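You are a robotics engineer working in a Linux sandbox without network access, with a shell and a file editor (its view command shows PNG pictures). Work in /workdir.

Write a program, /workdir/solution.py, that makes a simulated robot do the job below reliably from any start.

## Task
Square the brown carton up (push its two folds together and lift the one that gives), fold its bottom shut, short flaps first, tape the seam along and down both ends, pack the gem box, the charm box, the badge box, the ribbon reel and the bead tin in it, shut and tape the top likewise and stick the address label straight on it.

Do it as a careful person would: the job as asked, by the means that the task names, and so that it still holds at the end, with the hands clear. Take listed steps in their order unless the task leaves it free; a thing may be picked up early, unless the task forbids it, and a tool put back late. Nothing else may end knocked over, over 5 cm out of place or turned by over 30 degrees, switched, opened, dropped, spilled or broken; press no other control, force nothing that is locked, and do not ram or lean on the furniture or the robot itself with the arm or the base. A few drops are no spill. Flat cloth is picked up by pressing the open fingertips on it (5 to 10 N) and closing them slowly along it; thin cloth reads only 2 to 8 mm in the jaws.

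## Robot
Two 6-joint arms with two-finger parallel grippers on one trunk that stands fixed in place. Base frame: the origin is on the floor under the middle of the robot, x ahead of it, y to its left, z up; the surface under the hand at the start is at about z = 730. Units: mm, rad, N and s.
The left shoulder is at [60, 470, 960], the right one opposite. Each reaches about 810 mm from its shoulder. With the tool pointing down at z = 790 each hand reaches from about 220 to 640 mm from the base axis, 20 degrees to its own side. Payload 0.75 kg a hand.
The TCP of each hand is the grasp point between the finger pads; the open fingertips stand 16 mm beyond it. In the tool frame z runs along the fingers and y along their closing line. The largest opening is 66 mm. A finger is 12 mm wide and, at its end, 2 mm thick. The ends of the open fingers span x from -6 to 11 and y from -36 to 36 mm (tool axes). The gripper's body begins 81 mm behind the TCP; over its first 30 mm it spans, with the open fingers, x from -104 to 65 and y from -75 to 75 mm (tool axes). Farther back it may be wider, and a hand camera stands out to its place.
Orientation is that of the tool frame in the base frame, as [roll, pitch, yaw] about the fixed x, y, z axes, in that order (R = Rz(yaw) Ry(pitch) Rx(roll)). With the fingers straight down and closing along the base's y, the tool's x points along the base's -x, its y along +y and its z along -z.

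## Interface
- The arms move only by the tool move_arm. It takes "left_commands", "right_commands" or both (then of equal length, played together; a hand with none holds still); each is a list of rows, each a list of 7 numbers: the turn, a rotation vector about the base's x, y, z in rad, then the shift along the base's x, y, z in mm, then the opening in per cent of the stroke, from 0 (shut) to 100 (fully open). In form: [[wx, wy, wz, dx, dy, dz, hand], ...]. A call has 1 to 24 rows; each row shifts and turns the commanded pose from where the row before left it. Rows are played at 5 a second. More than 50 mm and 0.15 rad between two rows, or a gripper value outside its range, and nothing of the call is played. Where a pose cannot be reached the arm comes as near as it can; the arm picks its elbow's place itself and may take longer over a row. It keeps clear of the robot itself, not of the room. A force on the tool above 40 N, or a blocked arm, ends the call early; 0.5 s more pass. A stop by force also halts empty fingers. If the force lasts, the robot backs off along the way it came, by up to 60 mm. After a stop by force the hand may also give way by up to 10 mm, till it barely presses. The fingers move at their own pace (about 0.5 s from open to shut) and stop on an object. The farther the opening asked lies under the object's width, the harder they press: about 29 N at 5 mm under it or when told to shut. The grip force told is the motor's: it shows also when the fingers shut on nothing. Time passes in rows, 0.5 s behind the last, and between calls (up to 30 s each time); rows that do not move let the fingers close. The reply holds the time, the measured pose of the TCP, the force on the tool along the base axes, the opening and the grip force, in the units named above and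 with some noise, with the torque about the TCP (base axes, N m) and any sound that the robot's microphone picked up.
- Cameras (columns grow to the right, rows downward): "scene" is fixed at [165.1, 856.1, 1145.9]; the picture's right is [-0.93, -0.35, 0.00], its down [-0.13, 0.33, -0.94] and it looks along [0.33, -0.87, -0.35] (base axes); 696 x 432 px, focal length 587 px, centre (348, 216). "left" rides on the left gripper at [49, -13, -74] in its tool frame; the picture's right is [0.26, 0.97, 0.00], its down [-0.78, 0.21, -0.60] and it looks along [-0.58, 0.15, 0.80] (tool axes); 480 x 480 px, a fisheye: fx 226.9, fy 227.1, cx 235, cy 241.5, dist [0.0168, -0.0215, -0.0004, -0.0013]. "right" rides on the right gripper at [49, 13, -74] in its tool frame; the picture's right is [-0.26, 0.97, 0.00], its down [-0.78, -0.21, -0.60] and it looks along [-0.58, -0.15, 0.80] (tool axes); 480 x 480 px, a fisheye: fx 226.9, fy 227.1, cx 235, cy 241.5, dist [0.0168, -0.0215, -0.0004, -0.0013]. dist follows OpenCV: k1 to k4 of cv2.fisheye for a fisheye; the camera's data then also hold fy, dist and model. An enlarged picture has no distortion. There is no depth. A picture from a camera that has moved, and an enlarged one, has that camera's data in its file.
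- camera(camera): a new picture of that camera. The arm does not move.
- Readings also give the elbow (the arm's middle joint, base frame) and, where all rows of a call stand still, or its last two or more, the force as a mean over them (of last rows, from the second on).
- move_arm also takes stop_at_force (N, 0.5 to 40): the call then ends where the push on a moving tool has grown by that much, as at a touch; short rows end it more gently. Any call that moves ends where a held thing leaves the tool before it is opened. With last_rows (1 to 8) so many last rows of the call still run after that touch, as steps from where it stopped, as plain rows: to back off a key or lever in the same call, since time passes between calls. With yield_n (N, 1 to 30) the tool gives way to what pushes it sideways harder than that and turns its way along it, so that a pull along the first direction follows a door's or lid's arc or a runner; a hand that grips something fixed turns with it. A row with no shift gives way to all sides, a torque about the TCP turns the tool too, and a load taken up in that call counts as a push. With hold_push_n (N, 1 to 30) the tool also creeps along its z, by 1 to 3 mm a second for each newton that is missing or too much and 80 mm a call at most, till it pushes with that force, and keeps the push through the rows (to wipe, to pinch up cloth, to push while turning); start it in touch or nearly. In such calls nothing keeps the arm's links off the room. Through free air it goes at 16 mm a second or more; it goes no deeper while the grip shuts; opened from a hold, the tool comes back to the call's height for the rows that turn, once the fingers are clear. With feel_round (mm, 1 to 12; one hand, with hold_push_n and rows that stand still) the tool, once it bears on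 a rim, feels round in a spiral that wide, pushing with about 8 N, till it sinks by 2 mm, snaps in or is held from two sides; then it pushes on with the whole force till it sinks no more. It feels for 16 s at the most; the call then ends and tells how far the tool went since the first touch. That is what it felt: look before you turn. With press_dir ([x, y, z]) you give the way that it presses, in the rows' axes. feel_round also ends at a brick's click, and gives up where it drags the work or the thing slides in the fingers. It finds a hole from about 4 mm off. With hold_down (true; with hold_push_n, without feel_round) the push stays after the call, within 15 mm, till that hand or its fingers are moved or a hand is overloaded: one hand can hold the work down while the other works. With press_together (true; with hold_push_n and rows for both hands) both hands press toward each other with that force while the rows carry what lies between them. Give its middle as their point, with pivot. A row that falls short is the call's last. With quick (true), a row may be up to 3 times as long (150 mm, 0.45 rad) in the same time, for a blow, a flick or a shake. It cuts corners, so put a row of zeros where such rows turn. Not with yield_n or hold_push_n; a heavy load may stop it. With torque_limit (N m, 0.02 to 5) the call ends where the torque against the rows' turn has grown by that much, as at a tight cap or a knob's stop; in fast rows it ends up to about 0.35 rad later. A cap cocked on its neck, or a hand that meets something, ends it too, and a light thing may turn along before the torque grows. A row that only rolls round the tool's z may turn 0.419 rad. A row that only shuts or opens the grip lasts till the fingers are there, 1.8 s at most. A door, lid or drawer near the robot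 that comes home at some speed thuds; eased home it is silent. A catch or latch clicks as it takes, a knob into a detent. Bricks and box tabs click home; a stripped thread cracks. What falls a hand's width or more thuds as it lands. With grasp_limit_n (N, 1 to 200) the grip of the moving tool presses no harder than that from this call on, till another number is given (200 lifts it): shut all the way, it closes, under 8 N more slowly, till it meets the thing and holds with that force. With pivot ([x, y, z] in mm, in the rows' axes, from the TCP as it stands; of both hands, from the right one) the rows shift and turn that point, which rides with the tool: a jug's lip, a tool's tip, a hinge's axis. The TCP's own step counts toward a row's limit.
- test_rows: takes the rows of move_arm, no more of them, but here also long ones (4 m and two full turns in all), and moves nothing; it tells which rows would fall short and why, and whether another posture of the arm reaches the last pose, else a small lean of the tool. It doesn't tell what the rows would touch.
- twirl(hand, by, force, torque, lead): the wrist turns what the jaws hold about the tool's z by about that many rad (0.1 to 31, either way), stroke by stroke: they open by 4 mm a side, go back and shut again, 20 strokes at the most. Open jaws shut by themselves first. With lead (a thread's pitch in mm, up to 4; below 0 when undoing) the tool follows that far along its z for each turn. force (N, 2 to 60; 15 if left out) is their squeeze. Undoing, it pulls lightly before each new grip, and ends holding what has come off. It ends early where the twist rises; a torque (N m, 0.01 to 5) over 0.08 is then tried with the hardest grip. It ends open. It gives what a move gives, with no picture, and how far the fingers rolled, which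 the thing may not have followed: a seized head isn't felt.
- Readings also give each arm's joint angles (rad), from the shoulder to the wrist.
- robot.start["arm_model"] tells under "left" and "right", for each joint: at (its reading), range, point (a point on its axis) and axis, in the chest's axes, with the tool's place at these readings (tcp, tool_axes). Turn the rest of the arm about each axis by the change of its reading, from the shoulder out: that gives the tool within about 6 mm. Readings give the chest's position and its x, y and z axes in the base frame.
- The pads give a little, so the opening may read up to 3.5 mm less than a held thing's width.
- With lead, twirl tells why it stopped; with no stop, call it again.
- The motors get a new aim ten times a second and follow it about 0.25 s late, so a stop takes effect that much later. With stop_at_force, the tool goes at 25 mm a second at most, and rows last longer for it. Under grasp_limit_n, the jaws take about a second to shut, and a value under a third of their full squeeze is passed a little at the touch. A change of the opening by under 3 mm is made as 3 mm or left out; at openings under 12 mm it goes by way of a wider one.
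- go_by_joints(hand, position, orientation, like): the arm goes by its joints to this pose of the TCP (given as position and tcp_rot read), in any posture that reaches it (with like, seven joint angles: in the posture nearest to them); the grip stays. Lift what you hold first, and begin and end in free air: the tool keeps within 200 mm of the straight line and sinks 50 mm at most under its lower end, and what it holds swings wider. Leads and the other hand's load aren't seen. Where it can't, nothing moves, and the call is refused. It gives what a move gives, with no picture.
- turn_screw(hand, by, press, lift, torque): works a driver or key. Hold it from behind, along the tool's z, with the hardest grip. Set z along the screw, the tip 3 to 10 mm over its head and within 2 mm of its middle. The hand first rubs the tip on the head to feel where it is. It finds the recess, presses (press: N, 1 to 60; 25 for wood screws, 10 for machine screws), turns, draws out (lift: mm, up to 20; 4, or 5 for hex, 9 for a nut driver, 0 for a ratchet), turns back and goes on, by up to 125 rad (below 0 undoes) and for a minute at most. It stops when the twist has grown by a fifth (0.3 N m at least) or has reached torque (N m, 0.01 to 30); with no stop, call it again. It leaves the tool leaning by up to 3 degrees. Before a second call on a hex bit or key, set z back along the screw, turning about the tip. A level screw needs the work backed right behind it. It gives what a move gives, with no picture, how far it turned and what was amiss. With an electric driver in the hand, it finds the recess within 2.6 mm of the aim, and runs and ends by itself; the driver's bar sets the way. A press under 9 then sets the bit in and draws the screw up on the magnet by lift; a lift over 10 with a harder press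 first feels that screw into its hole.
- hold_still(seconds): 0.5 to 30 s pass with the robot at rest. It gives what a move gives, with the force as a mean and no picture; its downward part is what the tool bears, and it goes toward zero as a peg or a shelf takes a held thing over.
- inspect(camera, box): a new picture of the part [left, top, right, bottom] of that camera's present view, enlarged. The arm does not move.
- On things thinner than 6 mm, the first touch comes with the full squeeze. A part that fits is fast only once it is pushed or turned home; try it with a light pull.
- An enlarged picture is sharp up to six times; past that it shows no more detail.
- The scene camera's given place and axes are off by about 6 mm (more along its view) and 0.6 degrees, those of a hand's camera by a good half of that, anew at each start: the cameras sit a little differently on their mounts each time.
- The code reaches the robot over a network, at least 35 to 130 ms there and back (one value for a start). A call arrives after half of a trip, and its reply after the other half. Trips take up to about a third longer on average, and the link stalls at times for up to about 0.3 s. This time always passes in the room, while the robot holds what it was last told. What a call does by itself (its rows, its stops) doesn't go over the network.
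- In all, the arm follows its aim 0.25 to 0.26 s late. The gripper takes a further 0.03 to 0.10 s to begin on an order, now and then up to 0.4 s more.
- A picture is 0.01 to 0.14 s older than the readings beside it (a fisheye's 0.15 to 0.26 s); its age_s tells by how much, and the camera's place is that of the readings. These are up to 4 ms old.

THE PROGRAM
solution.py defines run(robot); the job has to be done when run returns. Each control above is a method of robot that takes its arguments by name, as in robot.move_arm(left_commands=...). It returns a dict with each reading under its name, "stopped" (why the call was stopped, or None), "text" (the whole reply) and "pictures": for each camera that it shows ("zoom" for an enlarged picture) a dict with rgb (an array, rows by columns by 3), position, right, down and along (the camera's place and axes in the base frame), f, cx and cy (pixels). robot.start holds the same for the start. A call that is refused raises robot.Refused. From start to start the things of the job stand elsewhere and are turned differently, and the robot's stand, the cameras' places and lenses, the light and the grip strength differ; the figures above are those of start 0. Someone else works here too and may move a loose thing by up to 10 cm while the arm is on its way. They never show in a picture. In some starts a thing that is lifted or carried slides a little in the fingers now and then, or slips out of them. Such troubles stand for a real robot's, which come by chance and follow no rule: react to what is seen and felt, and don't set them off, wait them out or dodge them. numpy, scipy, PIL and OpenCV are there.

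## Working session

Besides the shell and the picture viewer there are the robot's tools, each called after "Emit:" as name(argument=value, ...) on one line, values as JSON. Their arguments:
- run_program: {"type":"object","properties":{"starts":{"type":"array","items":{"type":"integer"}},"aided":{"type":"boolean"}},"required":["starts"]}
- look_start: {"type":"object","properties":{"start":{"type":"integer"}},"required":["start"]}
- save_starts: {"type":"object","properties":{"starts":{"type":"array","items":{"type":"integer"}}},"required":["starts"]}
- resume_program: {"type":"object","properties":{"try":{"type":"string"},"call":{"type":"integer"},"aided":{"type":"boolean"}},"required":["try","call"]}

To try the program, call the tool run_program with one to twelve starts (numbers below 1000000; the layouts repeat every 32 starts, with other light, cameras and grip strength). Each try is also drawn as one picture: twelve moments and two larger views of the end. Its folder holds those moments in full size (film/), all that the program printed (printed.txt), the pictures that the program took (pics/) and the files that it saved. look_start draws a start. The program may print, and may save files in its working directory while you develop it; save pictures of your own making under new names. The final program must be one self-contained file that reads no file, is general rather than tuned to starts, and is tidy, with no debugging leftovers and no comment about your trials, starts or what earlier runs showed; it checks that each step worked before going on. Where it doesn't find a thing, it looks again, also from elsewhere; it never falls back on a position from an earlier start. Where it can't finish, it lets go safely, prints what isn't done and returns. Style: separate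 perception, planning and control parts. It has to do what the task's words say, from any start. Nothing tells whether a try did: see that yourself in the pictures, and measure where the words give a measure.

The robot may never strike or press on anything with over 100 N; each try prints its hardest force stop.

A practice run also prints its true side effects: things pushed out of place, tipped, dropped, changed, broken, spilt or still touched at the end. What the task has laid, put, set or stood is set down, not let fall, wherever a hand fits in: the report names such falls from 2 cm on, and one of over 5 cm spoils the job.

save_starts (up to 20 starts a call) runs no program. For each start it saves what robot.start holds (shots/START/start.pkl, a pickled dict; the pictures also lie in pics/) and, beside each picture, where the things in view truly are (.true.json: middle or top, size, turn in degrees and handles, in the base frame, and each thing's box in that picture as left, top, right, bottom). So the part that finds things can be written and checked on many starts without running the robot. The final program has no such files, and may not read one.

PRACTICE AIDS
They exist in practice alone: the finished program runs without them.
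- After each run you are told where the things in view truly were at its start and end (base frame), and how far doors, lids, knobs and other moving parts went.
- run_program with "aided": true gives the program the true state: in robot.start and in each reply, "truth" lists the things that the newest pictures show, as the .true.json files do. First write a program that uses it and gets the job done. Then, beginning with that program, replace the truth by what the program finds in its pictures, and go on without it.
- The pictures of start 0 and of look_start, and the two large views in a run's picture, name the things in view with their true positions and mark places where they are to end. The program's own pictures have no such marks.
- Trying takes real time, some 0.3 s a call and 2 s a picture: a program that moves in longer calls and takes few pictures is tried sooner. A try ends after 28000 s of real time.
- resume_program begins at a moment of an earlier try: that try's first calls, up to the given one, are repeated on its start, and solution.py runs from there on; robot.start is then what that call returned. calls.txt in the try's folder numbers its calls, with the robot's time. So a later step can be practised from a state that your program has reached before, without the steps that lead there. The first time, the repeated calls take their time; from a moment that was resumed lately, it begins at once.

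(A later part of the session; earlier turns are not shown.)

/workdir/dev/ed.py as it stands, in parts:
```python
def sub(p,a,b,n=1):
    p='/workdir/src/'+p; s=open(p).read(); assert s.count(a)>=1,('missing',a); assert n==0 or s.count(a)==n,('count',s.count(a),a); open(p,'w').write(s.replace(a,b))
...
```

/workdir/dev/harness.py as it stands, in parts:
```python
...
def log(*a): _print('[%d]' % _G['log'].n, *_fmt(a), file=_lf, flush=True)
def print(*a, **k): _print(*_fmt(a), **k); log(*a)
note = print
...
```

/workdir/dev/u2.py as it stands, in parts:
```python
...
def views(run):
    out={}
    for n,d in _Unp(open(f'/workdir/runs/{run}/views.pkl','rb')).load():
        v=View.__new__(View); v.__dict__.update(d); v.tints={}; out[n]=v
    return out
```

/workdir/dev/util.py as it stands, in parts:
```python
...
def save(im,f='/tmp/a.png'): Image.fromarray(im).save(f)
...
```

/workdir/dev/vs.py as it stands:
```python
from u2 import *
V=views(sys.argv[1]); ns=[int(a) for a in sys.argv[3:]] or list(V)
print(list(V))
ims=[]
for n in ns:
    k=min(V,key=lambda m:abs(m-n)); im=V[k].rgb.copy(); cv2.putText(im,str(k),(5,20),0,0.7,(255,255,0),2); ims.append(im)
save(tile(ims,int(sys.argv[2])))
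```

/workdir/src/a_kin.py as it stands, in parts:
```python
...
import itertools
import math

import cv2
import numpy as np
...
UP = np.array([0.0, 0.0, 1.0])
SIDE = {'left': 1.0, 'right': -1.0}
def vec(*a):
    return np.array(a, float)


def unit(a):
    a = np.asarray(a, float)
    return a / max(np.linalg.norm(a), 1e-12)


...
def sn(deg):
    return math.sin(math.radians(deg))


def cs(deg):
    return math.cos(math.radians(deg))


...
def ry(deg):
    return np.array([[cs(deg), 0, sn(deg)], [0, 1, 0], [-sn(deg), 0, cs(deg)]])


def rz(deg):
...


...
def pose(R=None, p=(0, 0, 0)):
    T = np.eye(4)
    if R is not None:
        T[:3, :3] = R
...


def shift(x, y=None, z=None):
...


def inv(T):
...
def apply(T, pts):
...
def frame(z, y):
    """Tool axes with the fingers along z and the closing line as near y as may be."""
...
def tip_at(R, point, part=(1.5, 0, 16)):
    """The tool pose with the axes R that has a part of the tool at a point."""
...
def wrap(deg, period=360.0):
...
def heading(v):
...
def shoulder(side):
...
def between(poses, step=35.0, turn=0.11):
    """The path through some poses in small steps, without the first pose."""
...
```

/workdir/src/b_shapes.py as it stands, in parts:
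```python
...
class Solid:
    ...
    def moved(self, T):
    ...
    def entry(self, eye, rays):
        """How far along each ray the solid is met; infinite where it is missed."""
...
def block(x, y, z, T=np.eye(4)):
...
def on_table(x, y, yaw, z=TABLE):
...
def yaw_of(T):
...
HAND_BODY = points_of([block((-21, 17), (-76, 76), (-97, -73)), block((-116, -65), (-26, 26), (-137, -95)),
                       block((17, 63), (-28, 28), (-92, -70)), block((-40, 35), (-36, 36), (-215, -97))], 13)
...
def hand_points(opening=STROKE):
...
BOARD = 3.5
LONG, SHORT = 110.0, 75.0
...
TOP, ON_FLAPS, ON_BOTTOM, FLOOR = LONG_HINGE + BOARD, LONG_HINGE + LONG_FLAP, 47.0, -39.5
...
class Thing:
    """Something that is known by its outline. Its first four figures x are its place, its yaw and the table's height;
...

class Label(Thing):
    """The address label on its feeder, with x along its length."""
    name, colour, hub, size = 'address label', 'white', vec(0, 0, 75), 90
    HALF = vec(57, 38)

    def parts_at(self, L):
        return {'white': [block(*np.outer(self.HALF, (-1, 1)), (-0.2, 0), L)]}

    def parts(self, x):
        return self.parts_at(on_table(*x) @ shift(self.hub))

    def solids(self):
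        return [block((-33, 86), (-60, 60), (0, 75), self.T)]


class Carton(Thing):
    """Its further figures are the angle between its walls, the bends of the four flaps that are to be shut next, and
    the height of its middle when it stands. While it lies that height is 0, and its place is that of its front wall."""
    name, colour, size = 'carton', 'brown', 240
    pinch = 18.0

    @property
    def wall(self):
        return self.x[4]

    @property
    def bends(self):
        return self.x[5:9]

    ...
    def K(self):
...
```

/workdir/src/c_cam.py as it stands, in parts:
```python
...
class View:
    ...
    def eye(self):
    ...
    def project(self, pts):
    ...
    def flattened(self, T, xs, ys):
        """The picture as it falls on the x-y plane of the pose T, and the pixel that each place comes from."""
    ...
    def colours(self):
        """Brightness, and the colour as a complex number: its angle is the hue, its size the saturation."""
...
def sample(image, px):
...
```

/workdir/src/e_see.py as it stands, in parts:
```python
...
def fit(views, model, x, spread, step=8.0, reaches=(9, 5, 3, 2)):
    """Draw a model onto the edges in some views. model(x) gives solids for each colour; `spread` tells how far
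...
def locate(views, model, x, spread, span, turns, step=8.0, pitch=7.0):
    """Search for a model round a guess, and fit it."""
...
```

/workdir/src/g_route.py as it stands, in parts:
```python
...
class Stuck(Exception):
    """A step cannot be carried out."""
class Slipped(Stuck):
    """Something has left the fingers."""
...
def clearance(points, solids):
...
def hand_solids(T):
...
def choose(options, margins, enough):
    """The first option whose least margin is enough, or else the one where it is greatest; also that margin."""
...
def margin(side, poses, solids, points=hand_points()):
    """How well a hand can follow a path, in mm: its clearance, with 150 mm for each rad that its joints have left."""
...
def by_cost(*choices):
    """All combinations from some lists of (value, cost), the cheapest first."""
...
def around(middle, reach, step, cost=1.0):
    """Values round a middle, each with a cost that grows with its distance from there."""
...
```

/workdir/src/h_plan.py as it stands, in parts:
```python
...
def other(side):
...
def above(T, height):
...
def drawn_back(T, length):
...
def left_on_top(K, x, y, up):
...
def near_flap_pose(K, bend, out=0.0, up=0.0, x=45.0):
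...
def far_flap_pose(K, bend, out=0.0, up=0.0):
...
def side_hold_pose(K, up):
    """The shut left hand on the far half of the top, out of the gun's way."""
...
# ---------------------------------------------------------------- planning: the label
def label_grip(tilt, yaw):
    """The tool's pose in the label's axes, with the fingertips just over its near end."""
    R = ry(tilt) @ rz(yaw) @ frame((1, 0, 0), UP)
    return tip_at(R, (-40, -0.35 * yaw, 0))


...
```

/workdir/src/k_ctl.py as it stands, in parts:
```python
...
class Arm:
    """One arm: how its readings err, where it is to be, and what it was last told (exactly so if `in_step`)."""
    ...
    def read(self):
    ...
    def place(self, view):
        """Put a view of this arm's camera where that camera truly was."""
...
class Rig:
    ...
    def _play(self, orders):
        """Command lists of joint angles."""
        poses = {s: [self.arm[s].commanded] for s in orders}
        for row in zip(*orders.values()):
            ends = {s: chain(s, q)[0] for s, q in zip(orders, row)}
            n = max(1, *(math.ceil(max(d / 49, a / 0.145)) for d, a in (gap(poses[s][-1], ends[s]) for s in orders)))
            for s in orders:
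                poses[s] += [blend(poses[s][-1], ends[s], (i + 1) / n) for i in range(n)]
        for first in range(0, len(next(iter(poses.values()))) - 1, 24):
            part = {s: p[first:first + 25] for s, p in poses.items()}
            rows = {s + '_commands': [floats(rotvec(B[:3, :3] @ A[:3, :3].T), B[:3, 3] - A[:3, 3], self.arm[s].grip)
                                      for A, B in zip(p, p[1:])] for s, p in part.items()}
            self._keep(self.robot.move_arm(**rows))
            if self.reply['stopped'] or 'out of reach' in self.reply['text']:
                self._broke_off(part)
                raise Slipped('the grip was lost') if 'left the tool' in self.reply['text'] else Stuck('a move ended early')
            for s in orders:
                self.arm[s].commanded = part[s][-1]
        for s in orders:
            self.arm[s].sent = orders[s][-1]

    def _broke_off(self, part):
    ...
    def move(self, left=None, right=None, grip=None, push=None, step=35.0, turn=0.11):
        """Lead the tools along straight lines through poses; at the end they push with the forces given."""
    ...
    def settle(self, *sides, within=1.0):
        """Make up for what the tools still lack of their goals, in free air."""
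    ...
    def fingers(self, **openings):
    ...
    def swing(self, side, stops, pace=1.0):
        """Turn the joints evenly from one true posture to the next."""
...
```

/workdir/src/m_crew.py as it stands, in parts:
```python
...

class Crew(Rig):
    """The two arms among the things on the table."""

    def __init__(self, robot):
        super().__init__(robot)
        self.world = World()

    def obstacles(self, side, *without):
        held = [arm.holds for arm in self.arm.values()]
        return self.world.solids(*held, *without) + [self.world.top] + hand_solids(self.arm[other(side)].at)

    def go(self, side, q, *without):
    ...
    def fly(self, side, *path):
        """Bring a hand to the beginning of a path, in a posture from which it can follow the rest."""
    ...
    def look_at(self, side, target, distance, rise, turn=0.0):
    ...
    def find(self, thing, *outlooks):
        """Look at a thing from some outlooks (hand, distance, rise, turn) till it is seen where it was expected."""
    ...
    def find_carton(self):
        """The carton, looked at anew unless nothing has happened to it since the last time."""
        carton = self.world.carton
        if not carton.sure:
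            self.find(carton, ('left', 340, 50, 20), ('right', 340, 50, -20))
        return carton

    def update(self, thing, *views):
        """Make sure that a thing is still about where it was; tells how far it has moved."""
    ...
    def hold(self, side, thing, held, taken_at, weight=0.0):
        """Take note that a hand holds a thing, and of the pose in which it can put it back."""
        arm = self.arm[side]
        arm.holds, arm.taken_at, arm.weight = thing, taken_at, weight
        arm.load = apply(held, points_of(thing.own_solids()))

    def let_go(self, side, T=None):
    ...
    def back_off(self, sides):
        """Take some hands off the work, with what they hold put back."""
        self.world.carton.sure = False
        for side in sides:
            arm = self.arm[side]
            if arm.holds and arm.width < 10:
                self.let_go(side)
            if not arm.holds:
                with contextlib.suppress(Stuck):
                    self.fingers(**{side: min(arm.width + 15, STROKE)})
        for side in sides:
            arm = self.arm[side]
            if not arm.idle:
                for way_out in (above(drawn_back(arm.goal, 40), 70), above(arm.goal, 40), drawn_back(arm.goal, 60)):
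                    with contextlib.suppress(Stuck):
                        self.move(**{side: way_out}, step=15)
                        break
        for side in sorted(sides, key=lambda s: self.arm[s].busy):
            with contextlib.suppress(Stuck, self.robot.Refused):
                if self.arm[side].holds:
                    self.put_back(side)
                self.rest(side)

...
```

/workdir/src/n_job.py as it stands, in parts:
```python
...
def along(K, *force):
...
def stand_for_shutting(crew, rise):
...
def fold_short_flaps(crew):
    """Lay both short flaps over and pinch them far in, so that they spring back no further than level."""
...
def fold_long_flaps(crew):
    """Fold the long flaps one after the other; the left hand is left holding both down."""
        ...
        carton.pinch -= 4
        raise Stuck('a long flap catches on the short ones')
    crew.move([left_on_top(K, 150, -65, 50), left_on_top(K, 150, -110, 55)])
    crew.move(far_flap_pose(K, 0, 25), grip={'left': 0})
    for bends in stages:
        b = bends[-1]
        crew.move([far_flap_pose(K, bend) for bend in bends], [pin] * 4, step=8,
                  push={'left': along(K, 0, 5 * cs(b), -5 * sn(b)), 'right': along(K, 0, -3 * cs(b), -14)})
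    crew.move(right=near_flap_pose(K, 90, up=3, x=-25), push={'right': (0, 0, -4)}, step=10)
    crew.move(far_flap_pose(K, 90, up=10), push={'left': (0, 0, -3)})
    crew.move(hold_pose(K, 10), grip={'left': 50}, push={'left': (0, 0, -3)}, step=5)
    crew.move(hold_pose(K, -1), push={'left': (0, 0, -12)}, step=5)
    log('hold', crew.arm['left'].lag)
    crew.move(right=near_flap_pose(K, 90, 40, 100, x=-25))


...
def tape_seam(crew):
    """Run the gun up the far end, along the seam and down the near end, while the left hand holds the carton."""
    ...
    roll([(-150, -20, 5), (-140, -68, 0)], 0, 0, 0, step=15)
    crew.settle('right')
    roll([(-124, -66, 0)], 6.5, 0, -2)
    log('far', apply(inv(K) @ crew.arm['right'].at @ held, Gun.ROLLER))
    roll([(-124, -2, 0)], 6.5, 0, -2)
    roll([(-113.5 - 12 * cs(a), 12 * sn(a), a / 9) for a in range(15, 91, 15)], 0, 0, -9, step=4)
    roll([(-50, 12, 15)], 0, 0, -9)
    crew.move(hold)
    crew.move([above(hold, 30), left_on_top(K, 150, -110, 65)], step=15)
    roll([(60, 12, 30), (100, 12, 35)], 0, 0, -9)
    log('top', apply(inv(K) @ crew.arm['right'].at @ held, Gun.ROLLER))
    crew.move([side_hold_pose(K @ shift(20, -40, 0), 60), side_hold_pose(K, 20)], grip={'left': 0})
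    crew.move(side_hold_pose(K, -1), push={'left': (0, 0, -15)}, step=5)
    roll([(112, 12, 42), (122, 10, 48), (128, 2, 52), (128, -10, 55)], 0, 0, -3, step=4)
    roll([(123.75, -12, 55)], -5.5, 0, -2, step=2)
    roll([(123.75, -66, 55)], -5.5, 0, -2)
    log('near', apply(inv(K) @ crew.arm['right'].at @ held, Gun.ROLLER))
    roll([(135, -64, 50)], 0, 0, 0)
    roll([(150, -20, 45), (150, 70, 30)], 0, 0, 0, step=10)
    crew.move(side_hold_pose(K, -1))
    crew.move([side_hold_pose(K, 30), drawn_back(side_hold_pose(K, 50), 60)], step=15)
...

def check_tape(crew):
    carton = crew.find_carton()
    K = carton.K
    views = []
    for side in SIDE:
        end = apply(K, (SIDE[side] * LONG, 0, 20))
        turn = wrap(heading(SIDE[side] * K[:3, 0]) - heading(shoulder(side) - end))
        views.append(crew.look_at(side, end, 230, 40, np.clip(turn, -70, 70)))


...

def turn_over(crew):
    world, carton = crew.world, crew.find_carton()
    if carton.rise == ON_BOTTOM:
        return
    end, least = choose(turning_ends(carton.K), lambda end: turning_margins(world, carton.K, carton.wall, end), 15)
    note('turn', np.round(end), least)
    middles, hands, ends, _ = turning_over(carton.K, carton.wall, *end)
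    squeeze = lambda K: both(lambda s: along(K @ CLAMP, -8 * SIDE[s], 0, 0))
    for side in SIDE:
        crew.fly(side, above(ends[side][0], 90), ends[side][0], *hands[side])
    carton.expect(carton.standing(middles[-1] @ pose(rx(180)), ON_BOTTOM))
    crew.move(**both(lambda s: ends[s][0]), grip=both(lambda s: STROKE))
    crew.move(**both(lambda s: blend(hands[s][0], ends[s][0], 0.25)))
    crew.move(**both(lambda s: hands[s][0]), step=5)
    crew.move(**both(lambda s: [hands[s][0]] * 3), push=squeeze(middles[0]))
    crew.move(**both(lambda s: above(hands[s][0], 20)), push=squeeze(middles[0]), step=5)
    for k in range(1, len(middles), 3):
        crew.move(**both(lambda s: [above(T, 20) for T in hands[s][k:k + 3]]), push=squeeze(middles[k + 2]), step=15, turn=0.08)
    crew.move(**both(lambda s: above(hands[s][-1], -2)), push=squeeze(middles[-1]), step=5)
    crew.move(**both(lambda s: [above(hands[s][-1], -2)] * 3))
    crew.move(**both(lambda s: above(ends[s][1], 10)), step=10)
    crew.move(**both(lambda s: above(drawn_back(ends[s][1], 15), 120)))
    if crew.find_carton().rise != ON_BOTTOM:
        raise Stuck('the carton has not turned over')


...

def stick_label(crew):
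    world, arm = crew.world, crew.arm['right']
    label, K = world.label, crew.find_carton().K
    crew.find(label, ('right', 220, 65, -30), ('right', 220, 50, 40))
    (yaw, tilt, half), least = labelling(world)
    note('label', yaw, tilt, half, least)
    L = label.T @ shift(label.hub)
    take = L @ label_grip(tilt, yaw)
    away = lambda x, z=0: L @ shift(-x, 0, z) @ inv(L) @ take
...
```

View /tmp/a.png

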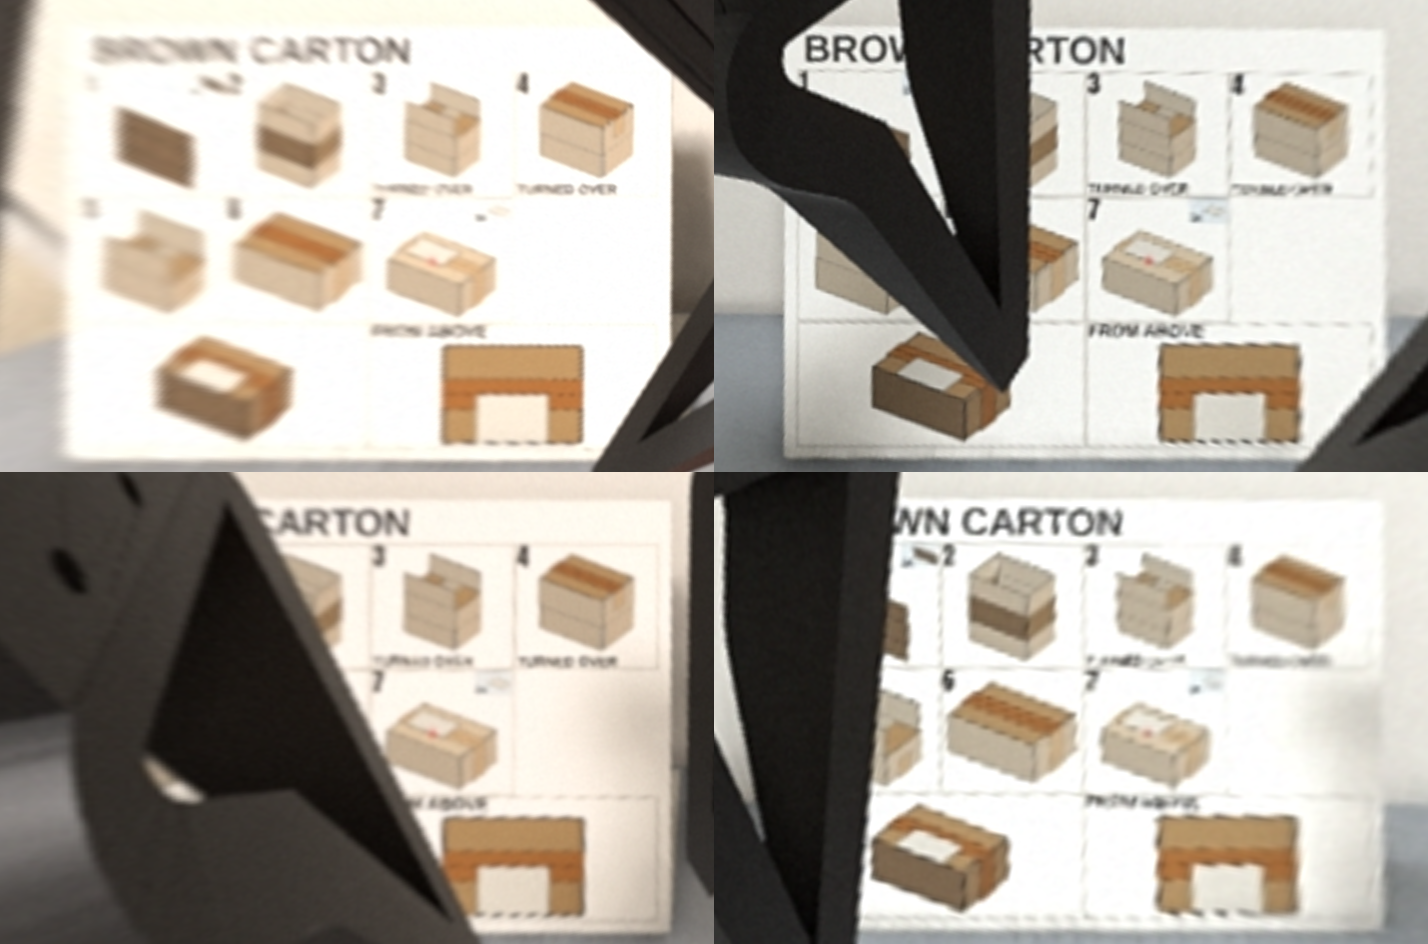

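```bash
cd /workdir/dev; python3 - <<'E'
from u2 import *
V=views('086_start1')
def Kof(x): return on_table(*x[:3],729.5+47)
ims=[]
def wall(v,K,s): 
    T=K@pose(ry(90),(s*113.5,0,0)); xs,ys=np.arange(-70,70,0.5),np.arange(-90,90,0.5)
    im,px=v.flattened(T,xs,ys); sat=np.abs(v.colours[1]); S=sample(sat.astype(np.float32),px)
    rows=[(np.median(S[(xs>z)&(xs<z+10)][:,np.abs(ys)<14]),np.median(S[(xs>z)&(xs<z+10)][:,(np.abs(ys)>35)&(np.abs(ys)<60)])) for z in range(-45,45,10)]
    print(np.round(np.array(rows).T,2)); ims.append(im)
wall(V[515],Kof((420,-56,145)),1); wall(V[604],Kof((431,-72,151)),1); wall(V[690],Kof((445,-77,153)),1); wall(V[693],Kof((445,-77,153)),-1); wall(V[565],Kof((432,-71,150)),-1); wall(V[640],Kof((444,-75,152)),-1)
save(tile(ims,3))
E
```

```text
[[0.29 0.3  0.32 0.4  0.4  0.39 0.36 0.33 0.22]
 [0.3  0.3  0.3  0.3  0.3  0.3  0.3  0.23 0.05]]
[[0.31 0.3  0.31 0.42 0.45 0.44 0.41 0.39 0.32]
 [0.3  0.3  0.3  0.31 0.3  0.3  0.3  0.26 0.09]]
[[0.64 0.64 0.63 0.62 0.6  0.59 0.58 0.56 0.54]
 [0.29 0.31 0.31 0.31 0.31 0.31 0.3  0.3  0.2 ]]
[[0.46 0.46 0.46 0.47 0.47 0.48 0.47 0.45 0.42]
 [0.31 0.33 0.34 0.34 0.34 0.33 0.33 0.32 0.26]]
[[0.3  0.3  0.29 0.29 0.31 0.32 0.32 0.31 0.29]
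 [0.22 0.24 0.28 0.26 0.26 0.25 0.24 0.22 0.19]]
[[0.16 0.24 0.24 0.24 0.24 0.23 0.23 0.23 0.23]
 [0.12 0.12 0.12 0.11 0.14 0.17 0.21 0.21 0.21]]
```

View /tmp/a.png

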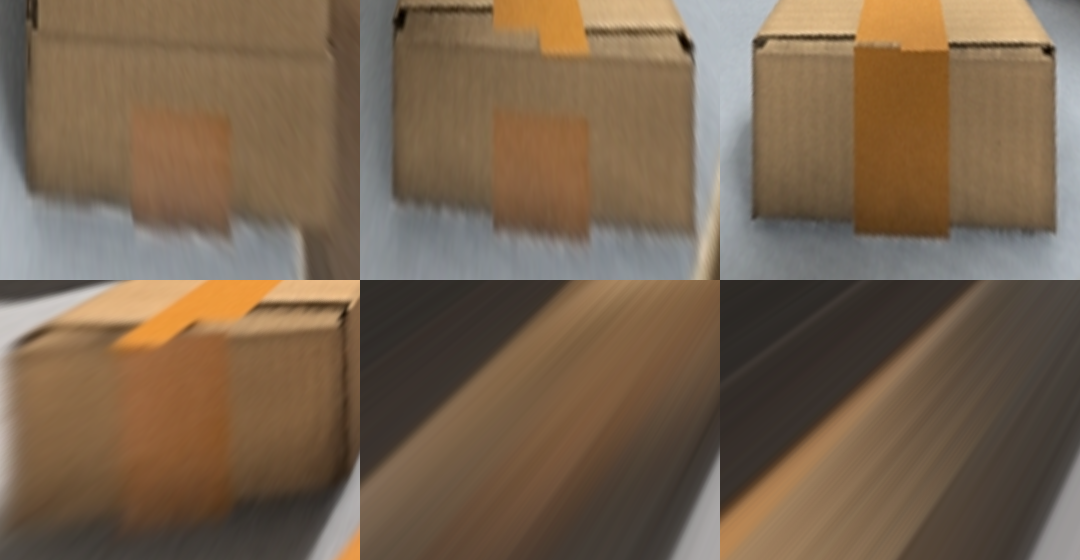

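```bash
cd /workdir/dev
python3 - <<'E'
from ed import *
sub('a_kin.py', "import math\n", "import math\nimport re\n")
sub('k_ctl.py', '''            if self.reply['stopped'] or 'out of reach' in self.reply['text']:
                self._broke_off(part)
                raise Slipped('the grip was lost') if 'left the tool' in self.reply['text'] else Stuck('a move ended early')
            for s in orders:
                self.arm[s].commanded = part[s][-1]
''', '''            text = self.reply['text']
            short = [max(float(d), 100 * float(a)) for d, a in re.findall(r'short by ([\\d.]+) mm and ([\\d.]+) rad', text)]
            if self.reply['stopped'] or ('out of reach' in text and max(short, default=99) > 6):
                self._broke_off(part)
                raise Slipped('the grip was lost') if 'left the tool' in text else Stuck('a move ended early')
            for s in orders:
                self.arm[s].commanded = part[s][-1]
                self.arm[s].in_step &= not short
''')
sub('m_crew.py', '''        held = [arm.holds for arm in self.arm.values()]
        return self.world.solids(*held, *without) + [self.world.top] + hand_solids(self.arm[other(side)].at)
''', '''        held, mate = [arm.holds for arm in self.arm.values()], self.arm[other(side)]
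        carried = [s.moved(mate.at @ mate.held) for s in mate.holds.own_solids()] if mate.holds else []
        return self.world.solids(*held, *without) + [self.world.top] + hand_solids(mate.at) + carried
''')
sub('m_crew.py', "        arm.holds, arm.taken_at, arm.weight = thing, taken_at, weight\n", "        arm.holds, arm.held, arm.taken_at, arm.weight = thing, held, taken_at, weight\n")
sub('m_crew.py', '''            if arm.holds and arm.width < 10:
                self.let_go(side)
''', '''            if arm.holds is self.world.label:
                return
            if arm.holds and arm.width < 10:
                self.let_go(side)
''')
between('b_shapes.py', 'class Label(Thing):', 'class Carton(Thing):', '''class Label(Thing):
    """The address label on its feeder, with x along its length. It is held at the place HELD of that axis."""
    name, colour, hub, size, share = 'address label', 'white', vec(0, 0, 75), 90, 0.55
    HALF, HELD = vec(57, 38), -40.0

    def parts_at(self, L):
        return {'white': [block(*np.outer(self.HALF, (-1, 1)), (-0.2, 0), L)]}

    def parts(self, x):
        return self.parts_at(on_table(*x) @ shift(self.hub))

    def drooping(self, L, droop):
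        """Its free part, bent down by so many degrees in all."""
        piece, T, solids = (self.HALF[0] - self.HELD) / 3, L @ shift(self.HELD, 0, 0), []
        for share in (0.5, 0.35, 0.15):
            T = T @ pose(ry(share * droop))
            solids.append(block((0, piece), self.HALF[1] * vec(-1, 1), (-0.2, 0), T))
            T = T @ shift(piece, 0, 0)
        return solids

    def own_solids(self):
        return self.drooping(np.eye(4), 20)

    def solids(self):
        return [block((-33, 86), (-60, 60), (0, 75), self.T)]


''')
s=open('/workdir/src/e_see.py').read()
s+='''

def label_in_hand(label, views, tool, held):
    """The held label's pose in the tool's axes, from the pose that it should have; None if it is not there."""
    grip = shift(label.HELD, 0, 0)
    slid = lambda x: held @ grip @ pose(rz(x[2]), (x[0], x[1], 0)) @ inv(grip)
    model = lambda x: {'white': label.drooping(tool @ slid(x), x[3])}
    found = [fit(views, model, vec(0, 0, turn, droop), (3, 6, 10, 15), 4, (16, 10, 5, 3))
             for turn in (0, -10, 10) for droop in (5, 25)]
    label.match = max(found, key=lambda m: m.hits * m.share)
    return slid(label.match.x) if label.match.share >= 0.4 and label.match.hits >= 15 else None


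def label_on_top(label, views, K):
    """The label's place and turn on the top of a carton; None if it is not there."""
    model = lambda x: label.parts_at(on_table(*x))
    match = locate(views, model, vec(*K[:2, 3], yaw_of(K), K[2, 3] + TOP), (10, 10, 10, 2), 70, np.arange(-20, 21, 10), 5)
    L = inv(K) @ on_table(*match.x)
    return (*L[:2, 3], yaw_of(L)) if match.share >= 0.4 and match.hits >= 20 else None


def tape_shown(views, K, depth):
    """For each stretch of the seam and of both ends, down to a depth, how much richer its colour is than that of the
    card beside it; infinite for one that no view shows."""
    stretches = [((s, 0, TOP), UP) for s in np.linspace(-102, 102, 13)]
    stretches += [((end * (LONG + BOARD), 0, TOP - z), vec(end, 0, 0)) for end in (1, -1) for z in np.arange(16, depth, 10)]
    across = np.outer([(10, 13, 16), (-10, -13, -16), (42, 48, 54), (-42, -48, -54)], (0, 1, 0))
    found = []
    for point, normal in stretches:
        pts, ratios = apply(K, point + across), []
        for v in views:
            px, rays = v.project(pts), pts - v.eye
            hidden = any((s.entry(v.eye, rays) < 1).any() for s in v.screens)
            if not hidden and sample(v.free, px).min() > 0.5 and unit(rays[0]) @ K[:3, :3] @ normal < -0.12:
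                rich = np.median(sample(np.abs(v.colours[1]), px).reshape(4, 3), 1)
                ratios.append(rich[:2].min() / max(rich[2:].mean(), 0.05))
        found.append(max(ratios, default=np.inf))
    return np.array(found)
'''
open('/workdir/src/e_see.py','w').write(s)
between('h_plan.py', 'def label_grip(', None, '''def label_grip(yaw):
    """The tool's pose in the label's axes, with the fingertips just over its near end."""
    return tip_at(rz(yaw) @ frame((1, 0, 0), UP), (Label.HELD, -0.35 * yaw, 0))


def dipped(L, tilt):
    """A label's pose, tilted about the line at which it is held."""
    return L @ pose(ry(tilt), (Label.HELD, 0, 0)) @ shift(-Label.HELD, 0, 0)


def label_place(K, half):
    return K @ shift(0, 33 * half, TOP)


def labelling(world):
    """The right hand's yaw on the label, its tilt at the feeder and the half of the top for the label; and the margin."""
    K, L = world.carton.K, world.label.T @ shift(world.label.hub)
    solids = world.solids() + [world.top]
    rest = world.solids(world.label, world.carton) + [world.top]

    def margins(option):
        yaw, tilt, half = option
        take, lay = dipped(L, tilt) @ label_grip(yaw), dipped(label_place(K, half), 30) @ label_grip(yaw)
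        yield margin('right', [drawn_back(take, 60), take, above(take, 120)], rest, hand_points(30))
        yield margin('right', [above(lay, 90), above(lay, 8), drawn_back(above(lay, 8), 50)], rest, hand_points(26))
        yield clearance(np.vstack([apply(T, HAND_BODY) for T in (take, above(lay, 8))]), solids) + 5

    options = by_cost(around(0, 50, 10), around(25, 10, 5, 0.3), [(1, 0), (-1, 0.2)])
    return choose(options, margins, 20)


def dabbing(world, place, mate):
    """A function that gives the shut left hand's pose at some height over a place along the label."""
    home = heading(place[:3, 3] - shoulder('left'))

    def dab(yaw, tilt):
        R = rz(home + yaw) @ frame((sn(tilt), 0, -cs(tilt)), (0, 1, 0))
        return lambda x, height: tip_at(R, apply(place, (x, 0, height)), (-4, 0, 16))

    def margins(option):
        at = dab(*option)
        yield margin('left', [at(42, 60), at(42, 0), at(-48, 0), at(-48, 60)], world.solids(world.carton, world.label))
        yield clearance(apply(at(42, 0), hand_points(0)), hand_solids(mate))

    return dab(*choose(by_cost(around(0, 40, 20), around(35, 20, 10)), margins, 25)[0])
''')
between('n_job.py', 'def stick_label(crew):', 'STEPS = ', '''def take_label(crew):
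    """Pinch the end of the label that stands out from the feeder, and peel it off."""
    world, label = crew.world, crew.world.label
    crew.find(label, ('right', 220, 65, -30), ('right', 220, 50, 40))
    (yaw, tilt, label.half), least = labelling(world)
    note('label', yaw, tilt, label.half, least)
    L = label.T @ shift(label.hub)
    away = lambda x, z=0: dipped(L @ shift(-x, 0, z), tilt) @ label_grip(yaw)
    crew.fly('right', away(60, 60), away(35), away(0))
    crew.move(right=away(35), grip={'right': 30})
    crew.settle('right')
    crew.move(right=away(0), step=8)
    crew.settle('right')
    crew.fingers(right=0)
    crew.hold('right', label, inv(label_grip(yaw)), None)
    crew.move(right=away(5, 30), step=5)
    crew.move(right=away(5, 120), step=15)


def lay_label(crew):
    """Lay the label on the top, pin its free end and draw the fingers off the other; then press it down all along."""
    world, arm = crew.world, crew.arm['right']
    carton, label = world.carton, world.label
    lay = lambda back, up: dipped(label_place(carton.K, label.half) @ shift(-back, 0, up), 30) @ inv(arm.held)
    crew.fly('right', lay(0, 110), lay(0, 8), lay(60, 80))
    crew.move(right=lay(0, 75), step=10)
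    views = [crew.look_at('left', apply(label_place(carton.K, label.half), (20, 0, 30)), 260, 50, turn) for turn in (-20, 20)]
    held = label_in_hand(label, views, arm.at, arm.held)
    note('   label', label.match.x, label.match.share)
    if held is None:
        crew.let_go('right')
        raise Stuck('the label is not in the fingers')
    arm.held = held
    with contextlib.suppress(Stuck):
        crew.update(carton, *views)
    dab = dabbing(world, label_place(carton.K, label.half), lay(0, 8))
    crew.move(right=lay(0, 70), step=10)
    crew.fly('left', dab(42, 90), dab(42, 0), dab(-48, 0))
    crew.settle('right', within=0.7)
    crew.move(right=lay(0, 8), step=5)
    log('laid', arm.lag)
    crew.move(dab(42, 15), grip={'left': 0})
    crew.settle('left', within=3)
    crew.move(dab(42, -1), push={'left': (0, 0, -12)}, step=5)
    crew.fingers(right=26)
    crew.let_go('right')
    label.laid = True
    crew.move(right=lay(30, 20), step=4)
    crew.move(right=lay(60, 80))
    crew.rest('right')
    crew.move(dab(42, 0))
    crew.move([dab(x, up) for x in np.linspace(50, -50, 7) for up in (8, -5, -5, 8)], step=8)
    crew.move(dab(-50, 60))


def stick_label(crew):
    label, carton = crew.world.label, crew.find_carton()
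    if not label.laid:
        if not crew.arm['right'].holds:
            take_label(crew)
        lay_label(crew)
    carton.sure = False
    views = crew.find(carton, *CARTON_OUTLOOKS)
    seen = label_on_top(label, views, carton.K)
    note('   label on top', np.round(seen or 0, 1))
    if seen is None or abs(seen[2]) > 8:
        print('Not done well: the label does not lie straight on the top')


''')
sub('b_shapes.py', "    HALF, HELD = vec(57, 38), -40.0\n", "    HALF, HELD = vec(57, 38), -40.0\n    half, laid = 1, False\n")
sub('m_crew.py', "            self.find(carton, ('left', 340, 50, 20), ('right', 340, 50, -20))\n", "            self.find(carton, *CARTON_OUTLOOKS)\n")
sub('m_crew.py', "\n\nclass Crew(Rig):", "CARTON_OUTLOOKS = (('left', 340, 50, 20), ('right', 340, 50, -20))\n\n\nclass Crew(Rig):")
between('n_job.py', 'def check_tape(crew):', 'def turn_over(', '''def taped(crew):
    """Look whether tape lies all along the seam and down both ends."""
    carton, views = crew.find_carton(), []
    K = carton.K
    for rise, more in ((40, 0), (55, 25)):
        for side in SIDE:
            end = apply(K, (SIDE[side] * LONG, 0, 20))
            turn = wrap(heading(SIDE[side] * K[:3, 0]) - heading(shoulder(side) - end))
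            views.append(crew.look_at(side, end, 230, rise, np.clip(turn, -70 - more, 70 + more)))
        shown = tape_shown(views, K, 30 if carton.rise == ON_BOTTOM else 50)
        note('   tape', ' '.join('%.0f' % (10 * min(s, 9.9)) for s in shown))
        if np.isfinite(shown).all() and shown.min() > 1.18:
            break
    return shown.min() > 1.18


def shut_carton(crew, rise):
    """Fold the upper flaps, short ones first, and tape them."""
    if crew.find_carton().bends[2:].max() < 25:
        stand_for_shutting(crew, rise)
        fold_short_flaps(crew)
    for _ in range(3):
        fold_long_flaps(crew)
        tape_seam(crew)
        if taped(crew):
            return
    print('Not done well: the tape does not show all along the seam and down both ends')


''')
sub('n_job.py', '''    crew.move([above(hold, 30), left_on_top(K, 150, -110, 65)], step=15)
''', '''    crew.move([above(hold, 30), left_on_top(K, 150, -110, 65)], step=15, grip={'left': 0})
''')
sub('n_job.py', '''    crew.move([side_hold_pose(K @ shift(20, -40, 0), 60), side_hold_pose(K, 20)], grip={'left': 0})
''', '''    crew.fly('left', side_hold_pose(K @ shift(0, -20, 0), 50), side_hold_pose(K, 0))
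    crew.move(side_hold_pose(K, 15), step=15)
''')
sub('n_job.py', '''    crew.move(right=near_flap_pose(K, 90, up=3, x=-25), push={'right': (0, 0, -4)}, step=10)
''', '''    crew.move(far_flap_pose(K, 90, up=-1), push={'left': (0, 0, -16)})
    crew.move(right=near_flap_pose(K, 90, up=3), push={'right': (0, 0, -4)})
    crew.move(right=near_flap_pose(K, 90, up=3, x=-25), push={'right': (0, 0, -4)}, step=10)
    crew.move(right=near_flap_pose(K, 90, up=-1, x=-25), push={'right': (0, 0, -14)})
''')
sub('n_job.py', '''    crew.move(right=near_flap_pose(K, 90, 40, 100, x=-25))
''', '''    crew.move(right=near_flap_pose(K, 90, up=12, x=-25), step=5)
    crew.move(right=near_flap_pose(K, 90, 40, 100, x=-25))
''')
E
./mk2.sh label
```

```text
(no output)
```

Emit:
resume_program(try="083_start1", call=511, aided=true)

```text
start 1: the program ran to its end; ended at 1314 s after 274 calls; force stops 0; side effects: none; picture: runs/087_start1/film.png
truly, at the start (base frame, mm): brown carton middle [460.0, 80.0, 732.0], turned -90.0 degrees; gem box middle [380.0, 421.0, 744.0], turned -55.0 degrees; brown carton inside top [420.0, 80.0, 808.0], turned -90.0 degrees; charm box middle [486.0, 463.0, 745.0], turned 130.0 degrees; badge box middle [359.0, 238.0, 742.0], turned -20.0 degrees; ribbon reel middle [455.0, 284.0, 744.0], turned 162.0 degrees; bead tin middle [622.0, 427.0, 743.0], turned 68.0 degrees; address label middle [515.0, -440.0, 805.0], turned -90.0 degrees; brown carton back bottom flap middle [376.0, -70.0, 741.0], turned to 0.0 degrees (shut 90.0, open 0.0); brown carton back wall middle [460.0, -70.0, 741.0], turned to 178.0 degrees (shut 90.0, open 0.0); brown carton front bottom flap middle [376.0, 80.0, 732.0], turned to 0.0 degrees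 (shut 90.0, open 0.0); brown carton left bottom flap middle [380.0, 115.0, 738.0], turned to 0.0 degrees (shut 90.0, open 0.0); brown carton left wall middle [460.0, 115.0, 738.0], turned to 2.0 degrees (shut 90.0, open 0.0); brown carton back top flap middle [544.0, -70.0, 741.0], turned to 0.0 degrees (shut 90.0, open 0.0); brown carton front top flap middle [544.0, 80.0, 732.0], turned to 0.0 degrees (shut 90.0, open 0.0); brown carton left top flap middle [540.0, 115.0, 738.0], turned to 0.0 degrees (shut 90.0, open 0.0)
truly, at the end (base frame, mm): brown carton middle [385.0, -136.0, 777.0], turned 148.0 degrees; address label middle [415.0, -102.0, 826.0], turned 58.0 degrees; brown carton right top flap middle [365.0, -35.0, 819.0], turned to 90.0 degrees (shut 90.0, open 0.0); brown carton front top flap middle [405.0, -104.0, 823.0], turned to 90.3 degrees (shut 90.0, open 0.0); brown carton right wall middle [334.0, -13.0, 777.0], turned to 92.2 degrees (shut 90.0, open 0.0); brown carton back top flap middle [452.0, -42.0, 823.0], turned to 90.1 degrees (shut 90.0, open 0.0); brown carton back wall middle [472.0, -10.0, 777.0], turned to 87.8 degrees (shut 90.0, open 0.0); red tape gun middle [511.0, -286.0, 759.0], turned 1.0 degrees; label feeder middle [541.0, -440.0, 767.0], turned -90.0 degrees
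truly, parts that move: brown carton back bottom flap turns from 90 (shut) to 0 (open) degrees: 0 at the start, 0 to 90 on the way, 90 at the end; brown carton back wall turns from 90 (shut) to 0 (open) degrees: 178 at the start, 87.7 to 178 on the way, 87.8 at the end; brown carton front bottom flap turns from 90 (shut) to 0 (open) degrees: 0 at the start, 0 to 0 on the way, 0 at the end; brown carton left bottom flap turns from 90 (shut) to 0 (open) degrees: 0 at the start, 0 to 89.8 on the way, 89.7 at the end; brown carton left wall turns from 90 (shut) to 0 (open) degrees: 2 at the start, 2 to 92.3 on the way, 92.2 at the end; brown carton back top flap turns from 90 (shut) to 0 (open) degrees: 0 at the start, 0 to 90.3 on the way, 90.1 at the end; brown carton front top flap turns from 90 (shut) to 0 (open) degrees: 0 at the start, 0 to 90.3 on the way, 90.3 at the end; brown carton left top flap turns from 90 (shut) to 0 (open) degrees: 0 at the start, 0 to 153.6 on the way, 90 at the end
resumed 083_start1/state_topspot.key 0.5
   pinch [18.4, 18.9]
   near [ 2 -2] [ 1 -1] [-1  2] [-1  2] [ 0.5 -0.9  2. ]
   gun 0.89 [-3.5 -1.   2.9]
   tape 22 99 20 18 17 15 14 99 99 99 99 19 19 10 10 14 14
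   tape 22 99 20 18 17 15 14 99 99 99 99 19 19 10 10 15 14
   near [-2 -1] [ 2 -5] [  4 -10] [1 2] [2.8 1.5 2.4]
   gun 0.77 [-5.1 -0.8  3.2]
   tape 22 21 20 18 17 15 14 99 99 99 99 19 19 21 20 14 14
   tape 22 21 20 18 17 15 14 99 99 99 99 19 19 21 20 15 14
== tape2 733 (cpu 5) [425 -73 148  87]
label -10.0 25.0 1 22.71
   label [-1.6  1.2 -0.1 20.2] 0.88
   label on top [-3.1 31.3  0.2]
== label 785 (cpu 1) [429 -78 148  87]
```

```bash
cd /workdir/dev; cut -c1-170 ../runs/087_start1/log.txt | sed 's/<persist.*shut_carton:[0-9]* /</' | head -70; python3 - <<'E'
from u2 import *
V=views('087_start1'); print(list(V))
ks=list(V); ims=[]
for n in ks[-4:]+[k for k in ks if 610<k<625][:2]:
    im=V[n].rgb.copy(); cv2.putText(im,str(n),(5,20),0,0.7,(255,255,0),2); ims.append(im)
save(tile(ims,3))
E
```

```text
[511] resumed 083_start1/state_topspot.key 0.5
[519] carton [419 -56 145 730  86  -1  -2   2   3  47] 0.82 err [-0.1 -2.8  0. ] 0.3 | BBF=90 BTF=0 BW=88 FTF=1 LBF=90 LTF=0 LW=92 RTF=-0 RW=92
[527]    pinch [18.4, 18.9]
[528]  [371.0, -119.0, 777.0] 146.0 90 BBF=90 BTF=0 BW=88 LBF=90 LTF=154 LW=92 RTF=155 RW=92
[537] carton [416 -61 146 729  87  85  85   1   1  47] 0.61 err [-0.  -3.7 -0.7] 0.6 | BBF=90 BTF=0 BW=88 FTF=1 LBF=90 LTF=86 LW=92 RTF=86 RW=92
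[546]    near [ 2 -2] [ 1 -1] [-1  2] [-1  2] [ 0.5 -0.9  2. ]
[559] hold [2.5 1.5 1.9]
[567] carton [419 -63 146 728  88  90  90  90  90  47] 0.84 err [ 2.1 -3.1 -1.6] -0.1 | BBF=90 BTF=90 BW=88 FTF=90 LBF=90 LTF=90 LW=92 RTF=90 RW=92
[570] tape gun [ 504 -287    2  726] 0.90 err [ 1.6 -4.2] -0.1
[574] tape gun [ 502 -286    2  725] 0.87 err [-0.3 -3.1] -0.3
[579] gun width 21.9
[583]    gun 0.89 [-3.5 -1.   2.9]
[589]    [589] heard: rip <tape_seam:2079>
[589] far [-110.2   -0.2  -19.6]
[590]    [590] heard: rip, snap, rip, rip <tape_seam:2081>
[592]    [592] heard: rip, rip <tape_seam:2083>
[595]    [595] heard: rip, rip, rip <tape_seam:2086>
[596]    [596] heard: rip, rip, rip <tape_seam:2086>
[596] top [95.5  5.3 57.1]
[601]    [601] heard: rip <tape_seam:2090>
[605]    [605] heard: snap, rip <tape_seam:2093>
[605] near [109.3   4.3 -20.1]
[606]    [606] heard: rip <tape_seam:2095>
[607]    [607] heard: snap <tape_seam:2096>
[623] carton [418 -68 147 729  86  85  86  50  53  47] 0.65 err [-1.9 -3.8 -1. ] -0.1 | BBF=90 BTF=90 BW=88 FTF=90 LBF=90 LTF=90 LW=92 RTF=90 RW=92
[629]    tape 22 99 20 18 17 15 14 99 99 99 99 19 19 10 10 14 14
[635]    tape 22 99 20 18 17 15 14 99 99 99 99 19 19 10 10 15 14
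[644]    near [-2 -1] [ 2 -5] [  4 -10] [1 2] [2.8 1.5 2.4]
[657] hold [-1.   1.7  2. ]
[665] carton [427 -70 147 728  86  90  90  90  88  47] 0.67 err [ 1.5 -2.4 -1.9] -0.2 | BBF=90 BTF=90 BW=88 FTF=90 LBF=90 LTF=90 LW=92 RTF=90 RW=92
[668] tape gun [ 509 -289    1  727] 0.92 err [ 0.9 -4. ] 0.2
[672] tape gun [ 506 -288    1  726] 0.90 err [-1.5 -2.9] -0.0
[677] gun width 21.9
[681]    gun 0.77 [-5.1 -0.8  3.2]
[687]    [687] heard: rip <tape_seam:2079>
[687] far [-111.2   -0.7  -23.4]
[688]    [688] heard: rip, snap, rip, rip <tape_seam:2081>
[690]    [690] heard: rip, rip <tape_seam:2083>
[693]    [693] heard: rip, rip, rip, rip <tape_seam:2086>
[694]    [694] heard: rip, rip, rip <tape_seam:2086>
[694] top [95.8  4.  57.9]
[700]    [700] heard: rip <tape_seam:2091>
[703]    [703] heard: rip <tape_seam:2093>
[703] near [111.9   1.5 -18.2]
[705]    [705] heard: snap <tape_seam:2096>
[720] carton [425 -73 148 729  87  90  90  87  87  47] 0.71 err [-0.2 -4.  -0.7] 0.6 | BBF=90 BTF=90 BW=88 FTF=90 LBF=90 LTF=90 LW=92 RTF=90 RW=92
[726]    tape 22 21 20 18 17 15 14 99 99 99 99 19 19 21 20 14 14
[732]    tape 22 21 20 18 17 15 14 99 99 99 99 19 19 21 20 15 14
[733] == tape2 733 (cpu 5) [425 -73 148  87]
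[739] address label [ 514 -445    0  727] 0.93 err [-1.2 -4.5] -0.2
[739] label -10.0 25.0 1 22.71
[760]    label [-1.6  1.2 -0.1 20.2] 0.88
[760] carton [425 -73 148 728  87  90  90  87  90  47] 0.60 err [ 1.  -4.8 -1.9] 0.7 | BBF=90 BTF=90 BW=88 FTF=90 LBF=90 LTF=90 LW=92 RBF=90 RTF=90 RW=92
[766] laid [-0.2  1.1  0.6]
[784] carton [429 -78 148 729  87  90  90  83  91  47] 0.66 err [-0.4 -4.6 -0.6] 0.0 | BBF=90 BTF=90 BW=88 FTF=90 LBF=90 LTF=90 LW=92 RBF=90 RTF=90 RW=92
[784]    label on top [-3.1 31.3  0.2]
[785] == label 785 (cpu 1) [429 -78 148  87]
[515, 519, 533, 537, 564, 567, 570, 574, 583, 619, 623, 626, 629, 632, 635, 662, 665, 668, 672, 681, 717, 720, 723, 726, 729, 732, 736, 739, 757, 760, 781, 784]
```

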